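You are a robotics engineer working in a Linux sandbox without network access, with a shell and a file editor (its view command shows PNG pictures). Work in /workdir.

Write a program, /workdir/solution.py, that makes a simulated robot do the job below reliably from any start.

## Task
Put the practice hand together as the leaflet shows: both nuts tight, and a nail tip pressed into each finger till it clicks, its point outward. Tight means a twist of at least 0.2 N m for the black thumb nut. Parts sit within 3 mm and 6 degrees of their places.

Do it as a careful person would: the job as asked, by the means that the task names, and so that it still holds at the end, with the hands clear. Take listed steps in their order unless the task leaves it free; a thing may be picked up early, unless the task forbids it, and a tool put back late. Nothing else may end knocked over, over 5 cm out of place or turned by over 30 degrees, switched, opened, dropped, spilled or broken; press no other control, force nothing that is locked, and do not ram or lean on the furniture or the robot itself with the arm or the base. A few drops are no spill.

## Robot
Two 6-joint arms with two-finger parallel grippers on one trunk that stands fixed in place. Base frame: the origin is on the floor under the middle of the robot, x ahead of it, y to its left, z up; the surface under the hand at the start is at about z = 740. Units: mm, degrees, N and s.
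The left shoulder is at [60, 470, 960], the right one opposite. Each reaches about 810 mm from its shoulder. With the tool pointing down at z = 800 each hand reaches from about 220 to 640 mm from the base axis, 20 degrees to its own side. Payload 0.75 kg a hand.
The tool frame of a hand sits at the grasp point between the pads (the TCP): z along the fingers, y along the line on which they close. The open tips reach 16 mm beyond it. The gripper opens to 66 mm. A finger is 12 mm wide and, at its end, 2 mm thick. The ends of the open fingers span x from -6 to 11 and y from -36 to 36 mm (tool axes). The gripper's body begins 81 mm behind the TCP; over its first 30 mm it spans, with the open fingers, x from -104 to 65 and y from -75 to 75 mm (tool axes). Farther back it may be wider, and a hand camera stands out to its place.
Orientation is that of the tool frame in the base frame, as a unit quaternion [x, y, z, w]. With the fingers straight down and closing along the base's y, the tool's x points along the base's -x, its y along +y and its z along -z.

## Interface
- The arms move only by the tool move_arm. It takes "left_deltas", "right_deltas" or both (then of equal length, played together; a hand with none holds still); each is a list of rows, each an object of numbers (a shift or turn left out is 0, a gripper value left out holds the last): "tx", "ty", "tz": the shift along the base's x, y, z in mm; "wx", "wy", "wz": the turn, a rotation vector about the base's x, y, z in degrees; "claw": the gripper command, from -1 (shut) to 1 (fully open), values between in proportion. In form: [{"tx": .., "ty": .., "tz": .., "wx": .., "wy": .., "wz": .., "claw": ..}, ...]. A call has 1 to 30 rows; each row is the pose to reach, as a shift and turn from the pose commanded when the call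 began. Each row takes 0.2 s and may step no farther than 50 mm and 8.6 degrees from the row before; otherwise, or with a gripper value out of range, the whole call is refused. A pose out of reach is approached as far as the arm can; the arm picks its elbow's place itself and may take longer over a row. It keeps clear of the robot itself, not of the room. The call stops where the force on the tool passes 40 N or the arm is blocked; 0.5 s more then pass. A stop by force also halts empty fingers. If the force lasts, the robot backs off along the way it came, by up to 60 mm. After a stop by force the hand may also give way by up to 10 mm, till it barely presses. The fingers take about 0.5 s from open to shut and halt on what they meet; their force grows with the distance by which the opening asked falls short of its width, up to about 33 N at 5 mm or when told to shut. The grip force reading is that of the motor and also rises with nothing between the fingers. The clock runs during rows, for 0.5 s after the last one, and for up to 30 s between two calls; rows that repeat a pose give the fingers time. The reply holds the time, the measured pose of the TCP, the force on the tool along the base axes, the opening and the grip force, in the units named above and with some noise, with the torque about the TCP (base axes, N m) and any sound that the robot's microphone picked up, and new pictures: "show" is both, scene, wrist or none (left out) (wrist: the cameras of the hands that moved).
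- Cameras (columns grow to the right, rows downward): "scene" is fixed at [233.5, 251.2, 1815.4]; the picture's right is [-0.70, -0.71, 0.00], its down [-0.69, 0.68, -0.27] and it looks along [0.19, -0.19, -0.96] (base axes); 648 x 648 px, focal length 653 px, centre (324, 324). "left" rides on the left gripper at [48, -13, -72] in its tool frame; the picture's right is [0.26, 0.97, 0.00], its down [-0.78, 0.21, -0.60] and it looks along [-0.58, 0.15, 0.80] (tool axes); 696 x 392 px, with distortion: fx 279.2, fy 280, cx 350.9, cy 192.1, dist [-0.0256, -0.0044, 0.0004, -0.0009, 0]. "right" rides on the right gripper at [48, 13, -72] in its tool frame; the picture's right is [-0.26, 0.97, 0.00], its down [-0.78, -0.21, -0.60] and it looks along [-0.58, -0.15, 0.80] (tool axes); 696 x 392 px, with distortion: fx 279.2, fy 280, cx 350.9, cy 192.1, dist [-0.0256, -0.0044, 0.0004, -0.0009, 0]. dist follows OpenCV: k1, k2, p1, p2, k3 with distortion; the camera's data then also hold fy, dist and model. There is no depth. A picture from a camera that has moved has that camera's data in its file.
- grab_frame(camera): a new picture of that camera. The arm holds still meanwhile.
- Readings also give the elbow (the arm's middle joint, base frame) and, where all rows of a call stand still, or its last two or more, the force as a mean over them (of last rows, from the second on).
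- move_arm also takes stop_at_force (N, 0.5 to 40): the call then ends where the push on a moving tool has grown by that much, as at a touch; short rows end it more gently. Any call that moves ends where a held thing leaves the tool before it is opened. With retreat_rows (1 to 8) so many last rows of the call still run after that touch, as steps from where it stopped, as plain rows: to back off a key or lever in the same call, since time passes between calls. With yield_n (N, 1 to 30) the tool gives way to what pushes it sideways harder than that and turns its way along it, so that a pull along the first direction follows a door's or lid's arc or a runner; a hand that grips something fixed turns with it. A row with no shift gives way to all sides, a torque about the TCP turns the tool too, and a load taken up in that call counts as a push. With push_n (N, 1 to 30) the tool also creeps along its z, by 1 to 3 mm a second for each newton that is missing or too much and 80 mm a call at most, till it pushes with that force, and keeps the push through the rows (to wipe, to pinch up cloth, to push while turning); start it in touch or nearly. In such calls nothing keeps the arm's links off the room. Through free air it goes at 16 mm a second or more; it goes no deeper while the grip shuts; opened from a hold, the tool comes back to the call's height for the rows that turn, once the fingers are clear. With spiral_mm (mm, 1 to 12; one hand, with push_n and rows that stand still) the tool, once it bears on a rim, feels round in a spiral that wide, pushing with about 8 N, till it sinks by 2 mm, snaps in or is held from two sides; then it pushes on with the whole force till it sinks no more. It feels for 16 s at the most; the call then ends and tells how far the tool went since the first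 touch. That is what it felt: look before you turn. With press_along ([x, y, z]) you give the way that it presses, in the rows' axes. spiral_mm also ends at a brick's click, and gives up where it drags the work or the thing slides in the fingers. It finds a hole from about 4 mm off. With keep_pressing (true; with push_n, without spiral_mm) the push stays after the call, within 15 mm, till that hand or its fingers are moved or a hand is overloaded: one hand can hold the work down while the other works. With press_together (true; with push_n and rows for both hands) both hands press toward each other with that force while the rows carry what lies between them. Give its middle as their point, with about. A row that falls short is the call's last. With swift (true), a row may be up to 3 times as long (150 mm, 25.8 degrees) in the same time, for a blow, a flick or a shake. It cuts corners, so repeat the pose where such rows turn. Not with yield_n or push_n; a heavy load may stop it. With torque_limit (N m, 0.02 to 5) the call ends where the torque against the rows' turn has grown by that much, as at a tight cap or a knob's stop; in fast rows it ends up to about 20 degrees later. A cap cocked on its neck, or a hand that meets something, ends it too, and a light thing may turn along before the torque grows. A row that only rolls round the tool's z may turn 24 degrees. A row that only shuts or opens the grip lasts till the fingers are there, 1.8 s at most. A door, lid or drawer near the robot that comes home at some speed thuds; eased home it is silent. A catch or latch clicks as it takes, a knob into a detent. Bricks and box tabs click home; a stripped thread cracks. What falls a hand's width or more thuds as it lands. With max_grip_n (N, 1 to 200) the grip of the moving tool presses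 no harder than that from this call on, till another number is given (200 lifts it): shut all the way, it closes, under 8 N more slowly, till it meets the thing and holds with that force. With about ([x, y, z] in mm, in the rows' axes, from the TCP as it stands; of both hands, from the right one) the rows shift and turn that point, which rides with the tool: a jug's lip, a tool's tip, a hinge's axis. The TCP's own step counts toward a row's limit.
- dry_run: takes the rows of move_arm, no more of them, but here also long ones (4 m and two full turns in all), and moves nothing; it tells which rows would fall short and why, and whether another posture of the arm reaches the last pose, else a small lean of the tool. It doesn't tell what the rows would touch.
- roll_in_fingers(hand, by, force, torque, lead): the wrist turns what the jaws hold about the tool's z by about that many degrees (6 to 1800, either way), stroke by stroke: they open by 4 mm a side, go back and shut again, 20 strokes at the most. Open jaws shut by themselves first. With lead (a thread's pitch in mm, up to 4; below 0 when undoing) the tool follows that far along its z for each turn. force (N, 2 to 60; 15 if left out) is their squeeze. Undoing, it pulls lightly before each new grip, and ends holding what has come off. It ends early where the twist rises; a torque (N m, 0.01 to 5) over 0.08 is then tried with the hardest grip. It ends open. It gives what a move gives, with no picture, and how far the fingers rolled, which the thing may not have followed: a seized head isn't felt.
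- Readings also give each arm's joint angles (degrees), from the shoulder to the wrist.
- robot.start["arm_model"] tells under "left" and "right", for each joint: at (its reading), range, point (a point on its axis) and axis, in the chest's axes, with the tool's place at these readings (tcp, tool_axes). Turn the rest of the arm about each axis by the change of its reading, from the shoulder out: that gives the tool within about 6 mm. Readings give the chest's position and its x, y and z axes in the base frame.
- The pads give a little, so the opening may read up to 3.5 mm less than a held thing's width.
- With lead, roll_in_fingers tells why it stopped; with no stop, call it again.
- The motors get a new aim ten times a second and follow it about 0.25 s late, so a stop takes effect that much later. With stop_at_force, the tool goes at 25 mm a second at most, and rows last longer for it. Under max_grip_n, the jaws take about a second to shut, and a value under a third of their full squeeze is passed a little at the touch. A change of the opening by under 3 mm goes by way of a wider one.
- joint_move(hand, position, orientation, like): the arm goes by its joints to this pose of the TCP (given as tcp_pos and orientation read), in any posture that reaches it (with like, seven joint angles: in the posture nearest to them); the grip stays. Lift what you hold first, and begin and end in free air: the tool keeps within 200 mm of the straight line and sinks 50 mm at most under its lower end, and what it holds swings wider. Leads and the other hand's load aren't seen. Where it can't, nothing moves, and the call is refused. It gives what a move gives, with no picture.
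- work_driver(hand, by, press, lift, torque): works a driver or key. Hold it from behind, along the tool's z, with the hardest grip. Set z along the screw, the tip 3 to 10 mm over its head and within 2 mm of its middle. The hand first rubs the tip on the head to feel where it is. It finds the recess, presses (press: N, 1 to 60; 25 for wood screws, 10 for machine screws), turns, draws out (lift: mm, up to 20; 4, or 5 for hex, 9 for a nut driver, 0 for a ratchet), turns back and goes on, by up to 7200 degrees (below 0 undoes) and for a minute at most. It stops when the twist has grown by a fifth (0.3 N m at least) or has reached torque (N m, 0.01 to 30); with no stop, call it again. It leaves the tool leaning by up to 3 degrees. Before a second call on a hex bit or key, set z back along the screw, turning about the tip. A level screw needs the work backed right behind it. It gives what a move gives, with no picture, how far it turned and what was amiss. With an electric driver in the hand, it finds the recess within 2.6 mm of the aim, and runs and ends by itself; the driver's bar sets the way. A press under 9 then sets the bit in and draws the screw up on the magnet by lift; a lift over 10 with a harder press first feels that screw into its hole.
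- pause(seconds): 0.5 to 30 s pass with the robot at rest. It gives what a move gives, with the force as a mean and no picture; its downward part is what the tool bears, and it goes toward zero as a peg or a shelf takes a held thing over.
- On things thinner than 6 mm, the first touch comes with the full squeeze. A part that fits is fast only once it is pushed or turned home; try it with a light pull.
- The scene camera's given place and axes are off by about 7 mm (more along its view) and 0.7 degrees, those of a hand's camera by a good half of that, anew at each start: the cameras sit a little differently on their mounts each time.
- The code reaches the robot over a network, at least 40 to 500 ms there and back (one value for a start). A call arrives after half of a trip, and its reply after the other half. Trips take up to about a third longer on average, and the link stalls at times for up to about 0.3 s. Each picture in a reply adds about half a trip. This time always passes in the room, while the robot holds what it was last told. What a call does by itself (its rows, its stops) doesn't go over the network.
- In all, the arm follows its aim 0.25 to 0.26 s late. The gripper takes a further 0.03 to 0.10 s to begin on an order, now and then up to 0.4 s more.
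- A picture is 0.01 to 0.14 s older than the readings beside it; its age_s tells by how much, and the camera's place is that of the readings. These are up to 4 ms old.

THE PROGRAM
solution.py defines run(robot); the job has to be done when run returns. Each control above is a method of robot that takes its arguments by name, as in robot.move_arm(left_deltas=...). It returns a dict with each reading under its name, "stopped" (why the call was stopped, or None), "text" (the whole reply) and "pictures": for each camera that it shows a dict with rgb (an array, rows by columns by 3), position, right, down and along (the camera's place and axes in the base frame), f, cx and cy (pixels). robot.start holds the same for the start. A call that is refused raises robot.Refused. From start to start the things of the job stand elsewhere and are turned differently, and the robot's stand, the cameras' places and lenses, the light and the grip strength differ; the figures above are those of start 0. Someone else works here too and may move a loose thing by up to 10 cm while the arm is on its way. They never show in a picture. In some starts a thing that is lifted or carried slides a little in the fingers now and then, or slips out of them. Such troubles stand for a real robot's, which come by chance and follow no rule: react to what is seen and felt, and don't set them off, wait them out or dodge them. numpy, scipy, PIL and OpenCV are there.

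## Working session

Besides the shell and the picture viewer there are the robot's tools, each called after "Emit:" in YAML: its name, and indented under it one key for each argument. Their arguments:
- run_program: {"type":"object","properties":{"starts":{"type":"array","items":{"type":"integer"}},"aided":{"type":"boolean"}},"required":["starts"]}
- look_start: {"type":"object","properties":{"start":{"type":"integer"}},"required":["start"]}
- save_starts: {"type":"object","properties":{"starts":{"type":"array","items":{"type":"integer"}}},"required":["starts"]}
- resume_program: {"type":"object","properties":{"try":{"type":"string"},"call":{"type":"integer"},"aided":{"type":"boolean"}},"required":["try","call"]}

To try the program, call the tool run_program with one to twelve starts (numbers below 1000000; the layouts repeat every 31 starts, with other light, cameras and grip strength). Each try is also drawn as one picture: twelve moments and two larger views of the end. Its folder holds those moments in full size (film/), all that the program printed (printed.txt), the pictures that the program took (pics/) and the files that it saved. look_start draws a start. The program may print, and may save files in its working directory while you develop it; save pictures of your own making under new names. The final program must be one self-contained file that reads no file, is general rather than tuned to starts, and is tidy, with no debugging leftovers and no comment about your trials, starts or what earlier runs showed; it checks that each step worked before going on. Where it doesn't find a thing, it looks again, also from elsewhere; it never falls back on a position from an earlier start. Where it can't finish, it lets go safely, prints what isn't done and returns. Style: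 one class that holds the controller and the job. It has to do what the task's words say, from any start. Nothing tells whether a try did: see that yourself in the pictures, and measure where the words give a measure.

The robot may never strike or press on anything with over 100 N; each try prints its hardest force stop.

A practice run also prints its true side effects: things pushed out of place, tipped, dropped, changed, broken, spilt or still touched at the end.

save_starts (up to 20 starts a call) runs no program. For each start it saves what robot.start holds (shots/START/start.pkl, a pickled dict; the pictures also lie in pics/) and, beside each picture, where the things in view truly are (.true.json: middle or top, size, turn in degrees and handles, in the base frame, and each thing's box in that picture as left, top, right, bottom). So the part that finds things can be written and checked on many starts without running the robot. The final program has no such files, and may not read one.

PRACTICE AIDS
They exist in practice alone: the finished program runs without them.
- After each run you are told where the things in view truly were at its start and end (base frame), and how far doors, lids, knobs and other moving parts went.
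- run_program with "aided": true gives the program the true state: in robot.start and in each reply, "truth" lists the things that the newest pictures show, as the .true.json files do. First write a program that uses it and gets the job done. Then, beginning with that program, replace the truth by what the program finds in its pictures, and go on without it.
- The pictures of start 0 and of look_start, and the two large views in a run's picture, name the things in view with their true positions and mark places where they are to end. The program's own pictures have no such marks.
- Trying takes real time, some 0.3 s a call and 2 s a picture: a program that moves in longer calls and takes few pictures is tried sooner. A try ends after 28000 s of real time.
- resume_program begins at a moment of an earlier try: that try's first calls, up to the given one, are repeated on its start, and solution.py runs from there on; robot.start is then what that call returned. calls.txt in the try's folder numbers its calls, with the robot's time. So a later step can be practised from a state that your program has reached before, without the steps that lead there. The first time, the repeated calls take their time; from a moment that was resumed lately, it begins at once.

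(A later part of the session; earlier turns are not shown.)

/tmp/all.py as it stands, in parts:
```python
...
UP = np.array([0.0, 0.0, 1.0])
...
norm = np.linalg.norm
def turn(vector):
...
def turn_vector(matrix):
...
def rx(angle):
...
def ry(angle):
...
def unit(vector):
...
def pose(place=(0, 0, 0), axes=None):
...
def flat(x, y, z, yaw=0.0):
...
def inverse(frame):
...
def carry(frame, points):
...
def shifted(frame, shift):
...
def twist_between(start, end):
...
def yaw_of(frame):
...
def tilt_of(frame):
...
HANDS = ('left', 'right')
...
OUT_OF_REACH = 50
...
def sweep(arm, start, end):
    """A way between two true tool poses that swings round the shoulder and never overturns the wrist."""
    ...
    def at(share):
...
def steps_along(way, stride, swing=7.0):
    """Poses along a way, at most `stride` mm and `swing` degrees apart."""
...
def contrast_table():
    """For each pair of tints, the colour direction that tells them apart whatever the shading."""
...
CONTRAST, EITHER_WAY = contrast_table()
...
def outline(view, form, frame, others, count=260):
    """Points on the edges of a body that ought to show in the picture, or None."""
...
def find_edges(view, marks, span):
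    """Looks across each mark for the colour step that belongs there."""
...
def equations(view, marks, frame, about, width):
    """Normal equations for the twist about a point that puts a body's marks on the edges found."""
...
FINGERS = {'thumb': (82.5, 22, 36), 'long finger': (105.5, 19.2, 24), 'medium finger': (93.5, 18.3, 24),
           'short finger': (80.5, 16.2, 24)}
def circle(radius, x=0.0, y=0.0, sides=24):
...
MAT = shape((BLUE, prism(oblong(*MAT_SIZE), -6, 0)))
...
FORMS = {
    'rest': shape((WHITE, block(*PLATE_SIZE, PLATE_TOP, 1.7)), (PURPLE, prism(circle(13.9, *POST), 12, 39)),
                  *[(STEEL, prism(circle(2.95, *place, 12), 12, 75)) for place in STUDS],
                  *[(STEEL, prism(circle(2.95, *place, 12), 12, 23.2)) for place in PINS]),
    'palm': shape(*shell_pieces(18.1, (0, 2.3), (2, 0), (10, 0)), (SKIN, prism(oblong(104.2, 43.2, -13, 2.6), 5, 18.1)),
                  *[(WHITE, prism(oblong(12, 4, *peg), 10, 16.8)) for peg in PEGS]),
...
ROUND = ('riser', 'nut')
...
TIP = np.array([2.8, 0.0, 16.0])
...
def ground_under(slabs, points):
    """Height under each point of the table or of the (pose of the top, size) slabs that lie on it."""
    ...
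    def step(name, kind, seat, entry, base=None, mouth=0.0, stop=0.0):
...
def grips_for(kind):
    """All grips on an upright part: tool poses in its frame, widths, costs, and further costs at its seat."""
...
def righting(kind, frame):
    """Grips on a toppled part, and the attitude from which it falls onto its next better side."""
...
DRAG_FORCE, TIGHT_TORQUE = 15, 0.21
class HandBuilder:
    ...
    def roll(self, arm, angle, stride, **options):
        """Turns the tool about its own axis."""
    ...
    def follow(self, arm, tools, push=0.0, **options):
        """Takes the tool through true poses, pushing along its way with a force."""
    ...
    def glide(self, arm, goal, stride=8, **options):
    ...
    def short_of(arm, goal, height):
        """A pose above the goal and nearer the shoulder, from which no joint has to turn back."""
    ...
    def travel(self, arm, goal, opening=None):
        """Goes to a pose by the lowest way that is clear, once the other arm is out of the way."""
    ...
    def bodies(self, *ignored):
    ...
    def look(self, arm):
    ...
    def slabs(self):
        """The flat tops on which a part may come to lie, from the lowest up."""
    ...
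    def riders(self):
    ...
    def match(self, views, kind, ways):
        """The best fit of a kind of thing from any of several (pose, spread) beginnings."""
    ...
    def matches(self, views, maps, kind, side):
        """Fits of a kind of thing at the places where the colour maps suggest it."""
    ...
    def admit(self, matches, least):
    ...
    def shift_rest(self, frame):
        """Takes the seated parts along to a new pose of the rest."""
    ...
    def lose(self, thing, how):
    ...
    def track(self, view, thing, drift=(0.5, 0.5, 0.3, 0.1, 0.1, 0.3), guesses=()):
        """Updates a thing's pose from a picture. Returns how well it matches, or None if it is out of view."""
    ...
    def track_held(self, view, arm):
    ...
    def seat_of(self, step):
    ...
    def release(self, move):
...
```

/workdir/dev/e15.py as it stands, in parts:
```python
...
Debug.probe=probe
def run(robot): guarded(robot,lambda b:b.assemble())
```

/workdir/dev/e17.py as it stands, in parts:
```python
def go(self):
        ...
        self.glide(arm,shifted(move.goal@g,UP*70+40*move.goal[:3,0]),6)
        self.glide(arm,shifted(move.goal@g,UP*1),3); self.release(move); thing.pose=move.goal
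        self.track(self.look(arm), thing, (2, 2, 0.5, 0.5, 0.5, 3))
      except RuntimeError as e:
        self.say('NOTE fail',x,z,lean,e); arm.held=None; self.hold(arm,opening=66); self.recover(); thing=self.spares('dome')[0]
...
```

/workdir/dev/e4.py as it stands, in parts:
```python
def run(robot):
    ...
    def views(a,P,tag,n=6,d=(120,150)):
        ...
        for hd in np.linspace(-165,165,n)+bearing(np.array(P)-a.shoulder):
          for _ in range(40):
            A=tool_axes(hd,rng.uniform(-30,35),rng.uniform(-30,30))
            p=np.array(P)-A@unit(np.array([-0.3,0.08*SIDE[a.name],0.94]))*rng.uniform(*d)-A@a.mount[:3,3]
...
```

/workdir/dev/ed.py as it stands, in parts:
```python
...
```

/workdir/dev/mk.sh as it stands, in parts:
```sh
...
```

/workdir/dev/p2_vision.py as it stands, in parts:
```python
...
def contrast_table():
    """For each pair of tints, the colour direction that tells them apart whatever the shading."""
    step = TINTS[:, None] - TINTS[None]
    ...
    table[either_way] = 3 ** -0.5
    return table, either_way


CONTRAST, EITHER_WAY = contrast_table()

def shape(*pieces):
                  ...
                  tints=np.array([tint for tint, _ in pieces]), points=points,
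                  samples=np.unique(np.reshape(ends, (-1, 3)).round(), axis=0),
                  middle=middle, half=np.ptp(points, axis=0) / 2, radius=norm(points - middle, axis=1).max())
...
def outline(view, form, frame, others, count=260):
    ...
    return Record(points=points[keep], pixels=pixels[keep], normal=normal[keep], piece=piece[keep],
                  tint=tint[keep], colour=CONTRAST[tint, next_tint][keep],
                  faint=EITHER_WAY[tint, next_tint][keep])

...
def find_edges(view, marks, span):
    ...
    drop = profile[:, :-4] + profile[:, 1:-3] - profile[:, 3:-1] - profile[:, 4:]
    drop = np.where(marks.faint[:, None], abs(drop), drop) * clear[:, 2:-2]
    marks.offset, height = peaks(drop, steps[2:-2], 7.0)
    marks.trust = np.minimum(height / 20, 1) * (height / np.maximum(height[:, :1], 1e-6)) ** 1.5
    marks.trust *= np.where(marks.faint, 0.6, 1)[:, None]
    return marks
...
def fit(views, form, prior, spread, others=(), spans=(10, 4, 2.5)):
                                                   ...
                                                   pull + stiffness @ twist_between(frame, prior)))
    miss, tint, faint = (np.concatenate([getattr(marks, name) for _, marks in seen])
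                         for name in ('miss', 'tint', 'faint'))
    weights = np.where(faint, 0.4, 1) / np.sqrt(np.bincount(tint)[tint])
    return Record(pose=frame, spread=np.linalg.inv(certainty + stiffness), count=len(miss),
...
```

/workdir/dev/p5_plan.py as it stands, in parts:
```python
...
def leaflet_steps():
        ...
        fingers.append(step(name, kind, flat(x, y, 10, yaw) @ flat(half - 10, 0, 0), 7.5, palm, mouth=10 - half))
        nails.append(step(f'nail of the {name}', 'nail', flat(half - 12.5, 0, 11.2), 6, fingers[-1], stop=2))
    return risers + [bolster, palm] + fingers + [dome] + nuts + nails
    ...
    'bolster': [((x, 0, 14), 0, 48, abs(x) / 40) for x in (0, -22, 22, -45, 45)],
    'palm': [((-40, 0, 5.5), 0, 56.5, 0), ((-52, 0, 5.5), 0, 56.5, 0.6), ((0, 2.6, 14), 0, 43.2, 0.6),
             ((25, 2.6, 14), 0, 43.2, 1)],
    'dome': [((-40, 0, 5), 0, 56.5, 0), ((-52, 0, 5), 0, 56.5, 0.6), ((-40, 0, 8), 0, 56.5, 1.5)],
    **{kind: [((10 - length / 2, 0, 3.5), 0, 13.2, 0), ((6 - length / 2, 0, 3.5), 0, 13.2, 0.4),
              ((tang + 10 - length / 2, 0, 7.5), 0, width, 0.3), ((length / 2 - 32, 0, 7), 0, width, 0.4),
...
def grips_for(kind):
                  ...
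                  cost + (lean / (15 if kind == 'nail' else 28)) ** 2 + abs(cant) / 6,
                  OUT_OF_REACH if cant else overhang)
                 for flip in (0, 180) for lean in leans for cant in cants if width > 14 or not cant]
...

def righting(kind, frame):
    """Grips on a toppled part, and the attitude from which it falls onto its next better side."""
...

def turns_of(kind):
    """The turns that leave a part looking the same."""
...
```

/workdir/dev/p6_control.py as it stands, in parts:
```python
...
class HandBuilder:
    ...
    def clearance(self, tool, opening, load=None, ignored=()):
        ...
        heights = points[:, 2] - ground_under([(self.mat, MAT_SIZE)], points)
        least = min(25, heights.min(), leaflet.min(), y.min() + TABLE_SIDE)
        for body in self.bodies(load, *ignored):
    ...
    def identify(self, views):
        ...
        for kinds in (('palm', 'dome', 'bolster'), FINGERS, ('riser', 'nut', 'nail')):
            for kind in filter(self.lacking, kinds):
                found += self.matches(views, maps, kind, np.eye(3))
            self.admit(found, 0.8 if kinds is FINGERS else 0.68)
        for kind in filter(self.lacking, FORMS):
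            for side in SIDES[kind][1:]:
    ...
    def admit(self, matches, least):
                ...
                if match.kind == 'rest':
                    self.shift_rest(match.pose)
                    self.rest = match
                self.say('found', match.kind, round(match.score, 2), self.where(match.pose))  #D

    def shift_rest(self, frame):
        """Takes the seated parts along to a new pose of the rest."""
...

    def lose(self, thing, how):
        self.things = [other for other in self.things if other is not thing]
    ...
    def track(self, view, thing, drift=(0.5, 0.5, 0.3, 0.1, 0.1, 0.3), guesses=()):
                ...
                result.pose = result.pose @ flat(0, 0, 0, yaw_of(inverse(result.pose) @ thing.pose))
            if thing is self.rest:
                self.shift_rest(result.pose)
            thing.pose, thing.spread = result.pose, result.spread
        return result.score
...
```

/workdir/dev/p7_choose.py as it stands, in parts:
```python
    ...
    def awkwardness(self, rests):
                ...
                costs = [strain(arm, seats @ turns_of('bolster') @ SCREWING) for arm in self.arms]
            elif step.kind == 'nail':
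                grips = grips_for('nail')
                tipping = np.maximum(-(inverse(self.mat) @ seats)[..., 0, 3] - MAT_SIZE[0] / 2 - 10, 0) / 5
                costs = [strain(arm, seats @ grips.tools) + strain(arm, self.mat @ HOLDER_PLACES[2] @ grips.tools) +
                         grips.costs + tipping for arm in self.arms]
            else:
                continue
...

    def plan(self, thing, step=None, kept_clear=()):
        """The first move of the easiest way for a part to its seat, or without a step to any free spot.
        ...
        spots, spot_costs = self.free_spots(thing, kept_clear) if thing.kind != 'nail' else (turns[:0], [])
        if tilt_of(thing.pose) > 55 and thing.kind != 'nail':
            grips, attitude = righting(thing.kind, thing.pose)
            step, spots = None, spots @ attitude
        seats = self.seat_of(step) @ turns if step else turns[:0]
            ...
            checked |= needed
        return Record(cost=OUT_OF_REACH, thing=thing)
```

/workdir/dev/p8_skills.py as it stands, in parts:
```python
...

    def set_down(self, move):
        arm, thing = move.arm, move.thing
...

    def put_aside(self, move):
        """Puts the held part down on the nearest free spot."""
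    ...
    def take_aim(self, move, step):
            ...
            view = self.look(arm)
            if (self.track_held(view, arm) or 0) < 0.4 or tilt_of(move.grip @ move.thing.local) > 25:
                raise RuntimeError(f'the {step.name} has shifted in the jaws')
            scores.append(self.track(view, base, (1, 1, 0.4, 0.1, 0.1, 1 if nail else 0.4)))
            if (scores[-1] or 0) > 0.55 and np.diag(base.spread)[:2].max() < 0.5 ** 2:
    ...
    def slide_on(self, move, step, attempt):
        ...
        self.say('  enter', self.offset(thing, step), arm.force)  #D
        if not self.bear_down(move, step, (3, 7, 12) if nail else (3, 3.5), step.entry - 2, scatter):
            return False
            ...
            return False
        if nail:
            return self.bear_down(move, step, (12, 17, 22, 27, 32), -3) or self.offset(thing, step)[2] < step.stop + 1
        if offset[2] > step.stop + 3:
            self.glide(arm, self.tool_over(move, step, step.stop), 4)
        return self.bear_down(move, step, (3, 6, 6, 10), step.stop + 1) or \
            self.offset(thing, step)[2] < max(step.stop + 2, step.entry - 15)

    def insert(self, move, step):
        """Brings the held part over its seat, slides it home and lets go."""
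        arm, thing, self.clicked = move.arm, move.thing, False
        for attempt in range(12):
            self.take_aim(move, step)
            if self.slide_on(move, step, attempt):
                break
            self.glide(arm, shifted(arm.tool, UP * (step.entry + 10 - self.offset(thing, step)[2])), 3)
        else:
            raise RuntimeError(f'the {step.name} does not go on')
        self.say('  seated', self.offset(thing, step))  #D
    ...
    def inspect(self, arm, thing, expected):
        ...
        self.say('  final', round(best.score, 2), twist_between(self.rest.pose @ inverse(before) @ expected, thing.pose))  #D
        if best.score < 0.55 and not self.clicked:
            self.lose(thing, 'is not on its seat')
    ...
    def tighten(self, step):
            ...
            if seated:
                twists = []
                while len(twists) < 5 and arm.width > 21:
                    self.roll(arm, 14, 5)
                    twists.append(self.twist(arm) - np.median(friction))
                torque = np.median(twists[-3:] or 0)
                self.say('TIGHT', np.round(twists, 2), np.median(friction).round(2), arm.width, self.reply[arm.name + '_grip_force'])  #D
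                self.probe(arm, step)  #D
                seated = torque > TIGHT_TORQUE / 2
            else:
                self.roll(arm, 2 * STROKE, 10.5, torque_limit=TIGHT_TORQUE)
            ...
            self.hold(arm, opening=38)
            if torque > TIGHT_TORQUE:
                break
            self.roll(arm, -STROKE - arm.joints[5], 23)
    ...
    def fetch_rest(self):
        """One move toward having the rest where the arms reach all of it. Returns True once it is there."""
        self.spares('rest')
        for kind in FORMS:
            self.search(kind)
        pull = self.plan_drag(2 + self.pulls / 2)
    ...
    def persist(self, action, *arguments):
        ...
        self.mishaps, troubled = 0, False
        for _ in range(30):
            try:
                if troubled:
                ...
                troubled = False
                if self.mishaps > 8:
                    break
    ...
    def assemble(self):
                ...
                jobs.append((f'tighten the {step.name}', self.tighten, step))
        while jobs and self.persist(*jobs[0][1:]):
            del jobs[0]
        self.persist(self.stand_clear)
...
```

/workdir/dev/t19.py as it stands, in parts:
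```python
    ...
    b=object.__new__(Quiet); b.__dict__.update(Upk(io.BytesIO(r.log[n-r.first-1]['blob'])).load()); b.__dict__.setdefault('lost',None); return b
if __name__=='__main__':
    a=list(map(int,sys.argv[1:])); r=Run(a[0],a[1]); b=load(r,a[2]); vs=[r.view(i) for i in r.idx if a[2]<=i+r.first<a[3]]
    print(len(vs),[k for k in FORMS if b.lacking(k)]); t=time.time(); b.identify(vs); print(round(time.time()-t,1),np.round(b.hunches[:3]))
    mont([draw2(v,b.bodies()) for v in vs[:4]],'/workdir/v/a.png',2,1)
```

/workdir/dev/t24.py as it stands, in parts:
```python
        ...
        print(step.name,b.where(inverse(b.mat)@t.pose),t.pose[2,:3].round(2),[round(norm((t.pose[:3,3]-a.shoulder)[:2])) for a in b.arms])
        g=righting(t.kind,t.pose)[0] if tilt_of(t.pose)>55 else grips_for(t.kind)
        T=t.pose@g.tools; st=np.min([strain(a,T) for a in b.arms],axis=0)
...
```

```bash
cd /workdir/dev; cp -r /workdir/dev /workdir/dev_bak_2240 2>/dev/null; python3 - <<'EOF'
from ed import *
# vision
rep(2,"samples=np.unique(np.reshape(ends, (-1, 3)).round(), axis=0),","samples=np.unique(np.vstack(ends + [corners.mean(axis=0) for _, corners in pieces]).round(), axis=0),")
rep(2,'''    """For each pair of tints, the colour direction that tells them apart whatever the shading."""''','''    """For each pair of tints: the colour direction that tells them apart whatever the shading, and how well."""''')
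rep(2,"    return table, either_way\n","    return table, np.where(either_way, np.where(dark, 0.08, 0.4), 1)\n")
rep(2,"CONTRAST, EITHER_WAY = contrast_table()","CONTRAST, PLAINNESS = contrast_table()")
rep(2,"""colour=CONTRAST[tint, next_tint][keep],
                  faint=EITHER_WAY[tint, next_tint][keep])""","colour=CONTRAST[tint, next_tint][keep], plain=PLAINNESS[tint, next_tint][keep])")
rep(2,"np.where(marks.faint[:, None], abs(drop), drop)","np.where(marks.plain[:, None] < 1, abs(drop), drop)")
rep(2,"np.where(marks.faint, 0.6, 1)","np.where(marks.plain < 1, 0.6, 1)")
rep(2,"miss, tint, faint = (","miss, tint, plain = (")
rep(2,"('miss', 'tint', 'faint'))","('miss', 'tint', 'plain'))")
rep(2,"np.where(faint, 0.4, 1) / np.sqrt","plain / np.sqrt")
rep(6,"""            for kind in filter(self.lacking, kinds):
                found += self.matches(views, maps, kind, np.eye(3))
            self.admit(found, 0.8 if kinds is FINGERS else 0.68)
""","""            upright = [one for kind in filter(self.lacking, kinds) for one in self.matches(views, maps, kind, rx(0))]
            self.admit(upright, 0.8 if kinds is FINGERS else 0.72)
            found += upright
""")
# rest and palm
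rep(6,"""            if thing is self.rest:
                self.shift_rest(result.pose)
""","""            if thing is self.rest or thing.kind == 'palm' and thing.step:
                self.shift_rest(result.pose @ inverse(thing.pose))
""")
sub(6,"    def shift_rest(","    def lose(",'''    def shift_rest(self, motion):
        """Moves the rest along with the seated parts."""
        for thing in [self.rest] + self.riders():
            thing.pose = motion @ thing.pose

''')
rep(6,"""                    self.shift_rest(match.pose)
                    self.rest = match
""","""                    if self.rest:
                        self.shift_rest(match.pose @ inverse(self.rest.pose))
                    self.rest = match
""")
rep(6,"least = min(25, heights.min(),","least = min(25, heights.min() + 1,")
# grips
sub(5,"    'palm': [((-40","    **{kind:","""    'palm': [((x, 2.6, z), 0, 43.2, abs(x) / 40 + cost) for x in (0, -20, 22, -40) for z, cost in ((12.5, 0), (14, 1))],
    'dome': [((x, 0, z), 0, 58, z - 1.5 + cost) for x, cost in ((-40, 0), (-48, 0.6)) for z in (1.5, 2.5, 3.5)],
""")
rep(5,"OUT_OF_REACH if cant else overhang)","OUT_OF_REACH if cant or kind == 'dome' and abs(lean) > 20 else overhang)")
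rep(5,"6, fingers[-1], stop=2))","6, fingers[-1]))")
sub(5,"def righting(","def turns_of",'''def righting(kind, frame, cant):
    """Grips on a toppled part that are canted so much, and the attitude that the opposite cant gives it."""
    form, grips = FORMS[kind], grips_for(kind)
    axis = unit(np.cross(UP, frame[2, :3]) * [1, kind in ROUND, 0])
    closing = grips.tools[:, :3, 1]
    usable = (abs(closing[:, 2]) * cant < 0.1) & (grips.widths > 14)
    if kind in ROUND:
        usable = abs(closing @ axis) > 0.99
    tools = pose(form.middle, turn(axis * (tilt_of(frame) - cant))) @ pose(-form.middle) @ grips.tools[usable]
    attitude = turn(axis * (2 * cant - tilt_of(frame)))
    return (Record(tools=tools, widths=grips.widths[usable], costs=grips.costs[usable], seating=grips.seating[usable]),
            pose(-UP * (form.points @ attitude[2]).min(), attitude))


''')
rep(7,"def plan(self, thing, step=None, kept_clear=()):","def plan(self, thing, step=None, kept_clear=(), cant=30):")
rep(7,"""        if tilt_of(thing.pose) > 55 and thing.kind != 'nail':
            grips, attitude = righting(thing.kind, thing.pose)
""","""        toppled = tilt_of(thing.pose) > 55 and thing.kind != 'nail'
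        if toppled:
            grips, attitude = righting(thing.kind, thing.pose, cant)
""")
rep(7,"        return Record(cost=OUT_OF_REACH, thing=thing)","        return self.plan(thing, None, kept_clear, 0) if toppled and cant else Record(cost=OUT_OF_REACH, thing=thing)")
# skills
sub(8,"    def set_down(","    def put_aside",'''    def way_down(self, move):
        """Tool poses that put the held part's lowest point on the ground, and from there undo its swing in the jaws."""
        goal, points = move.goal @ move.grip, move.thing.form.points
        swing = turn_vector((move.thing.local @ move.grip)[:3, :3])[1]
        stages = [carry(goal @ pose(TIP, ry(-angle)) @ pose(-TIP) @ move.thing.local, points)
                  for angle in np.linspace(0, swing, int(abs(swing) / 3) + 1)]
        foot, ground = stages[0][:, 2].argmin(), ground_under(self.slabs(), move.goal[None, :3, 3])[0]
        return [shifted(goal, [*(stages[-1] - stage)[foot, :2], ground - stage[:, 2].min()]) for stage in stages]

    def set_down(self, move):
        arm, thing = move.arm, move.thing
        self.travel(arm, self.short_of(arm, self.way_down(move)[0], 15 + 40 * (thing.kind == 'dome')))
        self.track_held(self.look(arm), arm)
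        way = self.way_down(move)
        with suppress(RuntimeError):
            self.follow(arm, steps_along(sweep(arm, arm.tool, way[0]), 3) + way[1:])
        self.release(move)
        thing.pose = flat(*move.goal[:2, 3], ground_under(self.slabs(), move.goal[None, :3, 3])[0], yaw_of(move.goal))
        if (self.track(self.look(arm), thing, (2, 2, 0.5, 0.5, 0.5, 3)) or 0) < 0.68:
            self.lose(thing, 'does not lie as it was put down')

''')
rep(8,"""            if (self.track_held(view, arm) or 0) < 0.4 or tilt_of(move.grip @ move.thing.local) > 25:
                raise RuntimeError(f'the {step.name} has shifted in the jaws')
""","""            score = self.track_held(view, arm) or 0
            slip = move.thing.local @ move.grip
            if score < 0.45 or tilt_of(slip) > 25 or norm(carry(slip, TIP) - TIP) > 6 and not nail:
                raise RuntimeError(f'the {step.name} has shifted in the jaws')
            if nail:
                self.track(view, self.rest)
""")
sub(8,"        if not self.bear_down(move, step, (3, 7, 12)","    def insert(",'''        if nail:
            return self.bear_down(move, step, (3, 7, 12, 16, 20), -3, scatter) and self.clicked
        if not self.bear_down(move, step, (3, 3.5), step.entry - 2, scatter):
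            return False
        self.glide(arm, self.tool_over(move, step, max(step.entry - 7, step.stop)), 1.5)
        self.bear_down(move, step, (3,), step.entry - 5)
        self.track_held(self.look(arm), arm)
        offset = self.offset(thing, step)
        self.say('  in', offset, twist_between(self.seat_of(step) @ move.turn, thing.pose)[3:], arm.force, arm.width)  #D
        if offset[2] > step.entry - 3 or norm(offset[:2]) > 2.5:
            return False
        if offset[2] > step.stop + 3:
            self.glide(arm, self.tool_over(move, step, step.stop), 4)
        self.bear_down(move, step, (3, 6, 6, 10), step.stop + 1)
        return self.offset(thing, step)[2] < max(step.stop + 2, step.entry - 15)

''')
rep(8,"""        self.release(move)
        self.inspect(arm, thing, self.seat_of(step) @ move.turn @ pose(UP * step.stop * (not self.clicked)))
""","""        if step.kind == 'nail':
            step.part, thing.step = thing, step
        self.release(move)
        if not step.part:
            self.inspect(arm, thing, self.seat_of(step) @ move.turn @ pose(UP * step.stop))
""")
rep(8,"if best.score < 0.55 and not self.clicked:","if best.score < 0.55:")
rep(8,"""        self.spares('rest')
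        spares = self.spares(step.kind)
""","""        if step.part:
            return True
        self.spares('rest')
        spares = self.spares(step.kind)
""")
rep(8,"""                twists = []
                while len(twists) < 5 and arm.width > 21:
                    self.roll(arm, 14, 5)
                    twists.append(self.twist(arm) - np.median(friction))
                torque = np.median(twists[-3:] or 0)
""","""                twists = [0]
                while len(twists) < 8 and arm.width > 21 and max(twists) < 2 * TIGHT_TORQUE:
                    self.roll(arm, 10, 4)
                    twists.append(self.twist(arm) - np.median(friction))
                torque = max(torque, *twists)
""")
rep(8,"""                self.probe(arm, step)  #D
                seated = torque > TIGHT_TORQUE / 2
""","""                seated = max(twists) > 0.7 * TIGHT_TORQUE
""")
rep(8,"""            if torque > TIGHT_TORQUE:
                break""","""            if torque > 1.5 * TIGHT_TORQUE:
                break""")
rep(8,"if self.mishaps > 8:","if self.mishaps > 12:")
rep(8,"for _ in range(30):\n            try:","for _ in range(40):\n            try:")
rep(8,"""        while jobs and self.persist(*jobs[0][1:]):
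            del jobs[0]""","""        del jobs[:getattr(self, 'done', 0)]  #D
        while jobs and self.persist(*jobs[0][1:]):
            self.done = getattr(self, 'done', 0) + 1  #D
            del jobs[0]""")
open('e15.py','w').write("def run(robot): guarded(robot,lambda b:b.assemble())\n")
EOF
bash mk.sh dev/e15.py; python3 t24.py 26 13 374 2>&1 | tail -1; sed -i 's/righting(t.kind,t.pose)/righting(t.kind,t.pose,0)/' t24.py; python3 t24.py 26 13 374; python3 t24.py 26 11 386; (python3 t13.py 26:46 26:14 26:9 26:10 24:16 24:19 > /tmp/a1.txt & python3 t13.py 26:3 26:4 26:11 26:12 26:13 26:38 >/tmp/a2.txt; wait); cat /tmp/a[12].txt
```

```text
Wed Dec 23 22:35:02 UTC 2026
TypeError: righting() missing 1 required positional argument: 'cant'
ring finger [  68.8 -476.6   11.6 -159.7  173.9] [-0.07  0.08 -0.99] [1037, 468]
318 190 [6.  6.  5.9 5.9 5.3 5.2 5.2 5.2 4.7 4.7 4.7 4.7]
0.6236423057353688
middle finger [ 150.5 -380.4    7.6  111.1  102.6] [ 0.14  0.97 -0.22] [992, 574]
306 168 [12.5 12.5 12.  12.  11.8 11.8 11.3 11.2 11.2 11.2 10.8 10.8]
0.9312728285099742
26:46 30 res93 dom98 bol95 pal82 med99 sho96 thu95 med93 nai100 nai99 nai97 ris94 nai93 nai91 nut82 ris82 nut80 lon82/82 []
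26:14 25 res96 dom99/5 bol90/5 pal83 med96 lon96 med94 thu94 sho93 nai99 nai97 nai97 nai96 nai96 ris96/20 ris96 nut84/10 nut80 []
26:9 28 res96 dom97 bol88 pal87 thu96 med96 lon96 med96 sho94 nai100 nai99 nai98 nai98 nai96 ris86 nut85 nut77 ris94/15 []
26:10 29 res95 bol98 dom96 pal87 med96/7 thu94 med94 lon92 sho92 nai99 nai97 nai95 nai94 nai93 ris89 ris83 nut72/37 nut87/150 []
24:16 28 res95 dom98 bol84 pal82 sho98 med97 lon95 med95 thu92 nai99 nai99 nai98 nai97 nai96 ris94 nut83 nut74 ['riser']
24:19 29 res92 dom98/4 pal87 bol85 med96 sho96 med95 lon94 thu91/8 nai99 nai99 nai99 nai98 nai96 nut81 ris93/15 ris88/14 ['nut']
26:3 26 res93 dom98 bol94 pal79 med95/11 sho95 lon95 thu95/8 med94 nai100 nai98 nai98 nai97 nai96 ris91 nut74 nut75 ['riser']
26:4 25 res95 dom96 bol87 pal83 thu97 med95 med94 sho93 lon91/14 nai99 nai99 nai98 nai98 nai96 ris91 ris83 nut78 nut77 []
26:11 29 res98 dom98 pal84 bol78 thu95 med95 med94 sho94 lon93/7 nai98 nai98 nai97 nai96 ris94 nai93 ris86 nut74 nut75/7 []
26:12 27 res97 dom99 pal92 bol90 sho96 lon96 thu95 med93 med93 nai98 nai97 nai96 nai95 ris93 nai93 ris91 nut82 nut81 []
26:13 29 res95 dom99 bol84 pal80 thu98 lon97 sho96/7 med95 med89/6 nai98 nai98 nai98 nai97 ris95 nai94 ris88 nut81 nut65/114 []
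26:38 25 res96 dom99 pal85 bol77 sho95 med94 lon93 med92 thu90 nai99 nai98 nai97 ris94 ris93 nai93 nai92 nut83 nut75 []
```

```bash
cd /workdir/dev; python3 - <<'EOF'
from ed import *
rep(2,"""    weights = plain / np.sqrt(np.bincount(tint)[tint])
    return Record(pose=frame, spread=np.linalg.inv(certainty + stiffness), count=len(miss),
                  score=np.average(1 / (1 + (miss / 1.2) ** 4), weights=weights))
""","""    # Edges between two dark faces count only in a light that shows them.
    score = max(np.average(1 / (1 + (miss / 1.2) ** 4), weights=weights / np.sqrt(np.bincount(tint)[tint]))
                for weights in (plain, np.maximum(plain, 0.4)))
    return Record(pose=frame, spread=np.linalg.inv(certainty + stiffness), count=len(miss), score=score)
""")
rep(6,"0.8 if kinds is FINGERS else 0.72)","0.8 if kinds is FINGERS else 0.68)")
EOF
bash mk.sh dev/e15.py; cat > t26.py <<'EOF'
from t19 import *
for a in sys.argv[1:]:
    n,st,c,kind=a.split(':'); r=Run(n,st); c=int(c); b=load(r,c-1); v=r.at(c); arm=b.arms[HANDS.index(v.arm.name)]
    t=min((t for t in b.things if t.kind==kind),key=lambda t:norm((t.pose-arm.tool)[:3,3]))
    b.track_held(v,arm) if arm.held is t else b.track(v,t,(2,2,.5,1,1,2))
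EOF
python3 t26.py 26:14:485:nut 26:9:439:nut 26:9:405:nut 26:32:385:dome 26:3:263:palm 26:12:425:dome | cut -c1-110; (python3 t13.py 26:10 24:19 > /tmp/a1.txt & python3 t13.py 26:3 26:13 >/tmp/a2.txt; wait); cat /tmp/a[12].txt; grep -E "found (riser|nut)" ../runs/026_start{3,13,10}/trace.txt
```

```text
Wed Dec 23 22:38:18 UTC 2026
track nut 0.55 137 [ 1.18 -0.46 -0.02 0.12 -1.57 1.77] [0.38 0.21 0.65 1.11 1.31 3.17]
track nut 0.52 138 [ 0.05 0.22 -0.09 -0.21 -0.24 -0.85] [0.27 0.28 0.7 1.01 1.26 3.22]
track nut 0.74 124 [ 5.85 8.35 -0.45 -2.02 -0.13 -1.37] [0.65 0.69 0.34 0.73 0.57 5.49]
track dome 0.93 111 [ 7.66 25.13 -25.88 60.36 -26.4 -6.25] [0.06 0.14 0.14 0.24 0.11 0.33]
track palm 0.25 154 [-0.34 -0.94 4.04 -8.41 2.95 -1.29] [0.3 0.53 0.76 0.64 0.86 0.54]
track dome 0.89 121 [ 1.67 9.3 -15.21 26.4 -7.63 -2.34] [0.08 0.2 0.21 0.38 0.44 0.35]
26:10 22 res95 bol98 dom96 pal87 med96/7 thu94 med94 lon92 sho92 nai99 nai97 nai95 nai94 nai93 ris89 ris83 nut72/37 nut70 []
24:19 28 res92 dom98/4 pal87 bol85 med96 sho96 med95 lon94 thu91/8 nai99 nai99 nai99 nai98 nai96 nut84 ris93/15 ris88/14 nut66/37 []
26:3 28 res93 dom98 bol94 pal79 med95/11 sho95 lon95 thu95/8 med94 nai100 nai98 nai98 nai97 nai96 ris91 nut76 nut74 ['riser']
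26:13 25 res95 dom99 bol84 pal80 thu98 lon97 sho96/7 med95 med89/6 nai98 nai98 nai98 nai97 ris95 nai94 ris88 nut82 nut65/114 []
../runs/026_start3/trace.txt:[57 124] found riser 0.93 [277.1 391. 740.4 0.1 0.]
../runs/026_start3/trace.txt:[57 124] found nut 0.75 [299.2 -17.3 745.9 0.9 0.]
../runs/026_start3/trace.txt:[57 124] found nut 0.74 [381. -425.7 739.6 6.4 0.1]
../runs/026_start3/trace.txt:[98 258] found riser 0.89 [293. 267.3 743.5 -26.5 20.3]
../runs/026_start13/trace.txt:[55 118] found riser 0.95 [333.6 232. 746.3 0.2 0.1]
../runs/026_start13/trace.txt:[55 118] found riser 0.89 [279.6 275.2 739.9 -0.8 0.1]
../runs/026_start13/trace.txt:[55 118] found nut 0.81 [283.8 -219.3 739.7 -1.7 0.]
../runs/026_start13/trace.txt:[62 167] found nut 0.88 [545.2 -422. 739.9 -1.7 0.]
../runs/026_start10/trace.txt:[58 124] found riser 0.89 [301.5 204.8 739.9 -1.1 0.1]
../runs/026_start10/trace.txt:[58 124] found riser 0.84 [291.7 18.2 739.8 0.2 0.1]
../runs/026_start10/trace.txt:[58 124] found nut 0.75 [483.6 -244.6 746. 0.7 0.]
../runs/026_start10/trace.txt:[58 124] found nut 0.73 [327.4 -75.1 745.1 -2.8 36.9]
```

```bash
cd /workdir/dev; cat > t27.py <<'EOF'
from t19 import *
def marks_img(v,form,P,others,half=45,scale=4,gamma=0.6):
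    m=find_edges(v,outline(v,form,P,others),2.5); equations(v,m,P,P[:3,3],0.8)
    c=m.pixels.mean(axis=0).astype(int); x0,y0=max(c[0]-half,0),max(c[1]-half,0)
    im=(255*(np.clip(v.rgb[y0:y0+2*half,x0:x0+2*half,::-1],0,255)/255)**gamma).astype(np.uint8); im=cv2.resize(im,None,fx=scale,fy=scale,interpolation=cv2.INTER_CUBIC)
    for p,e,pl in zip(m.pixels,m.miss,m.plain):
        cv2.circle(im,tuple(int(x) for x in ((p-[x0,y0]+.5)*scale)),1 if pl<1 else 2,(0,255,0) if abs(e)<1.2 else (0,0,255),-1)
    return im
if __name__=='__main__':
  ims=[]
  for a in sys.argv[1:]:
    n,st,c,kind=a.split(':'); r=Run(n,st); c=int(c); b=load(r,c-1); v=r.at(c); arm=b.arms[HANDS.index(v.arm.name)]
    t=min((t for t in b.things if t.kind==kind),key=lambda t:norm((t.pose-arm.tool)[:3,3]))
    b.track_held(v,arm) if arm.held is t else b.track(v,t,(2,2,.5,1,1,2))
    ims.append(marks_img(v,t.form,t.pose,b.bodies(t)+[(MAT,b.mat)]))
  mont(ims,'/workdir/v/a.png',4,1)
EOF
grep -h -A1 "MOVE .*nut" ../runs/026_start{6,46,10,11,12,3}/trace.txt | grep track | cut -c1-40 | tr '\n' ' '; python3 t27.py 26:14:485:nut 26:9:439:nut 26:9:405:nut 26:9:397:nut | cut -c1-30
```

```text
[455 794] track nut 0.81 146 [0.28 0.05  [605 1041] track nut 0.81 151 [1.02 0.05 [492 1057] track nut 0.82 111 [0.72 0.5  [672 1379] track nut 0.8 146 [0.52 -0.23 [399 712] track nut 0.73 133 [-1.09 -0.0 [78 187] track nut 0.69 148 [0.61 -0.21  [148 366] track nut 0.72 146 [0.62 0.66  track nut 0.55 137 [ 1.18 -0.4
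track nut 0.52 138 [ 0.05 0.22
track nut 0.74 124 [ 5.85 8.35
track nut 0.93 121 [ 0.59 1.07
```

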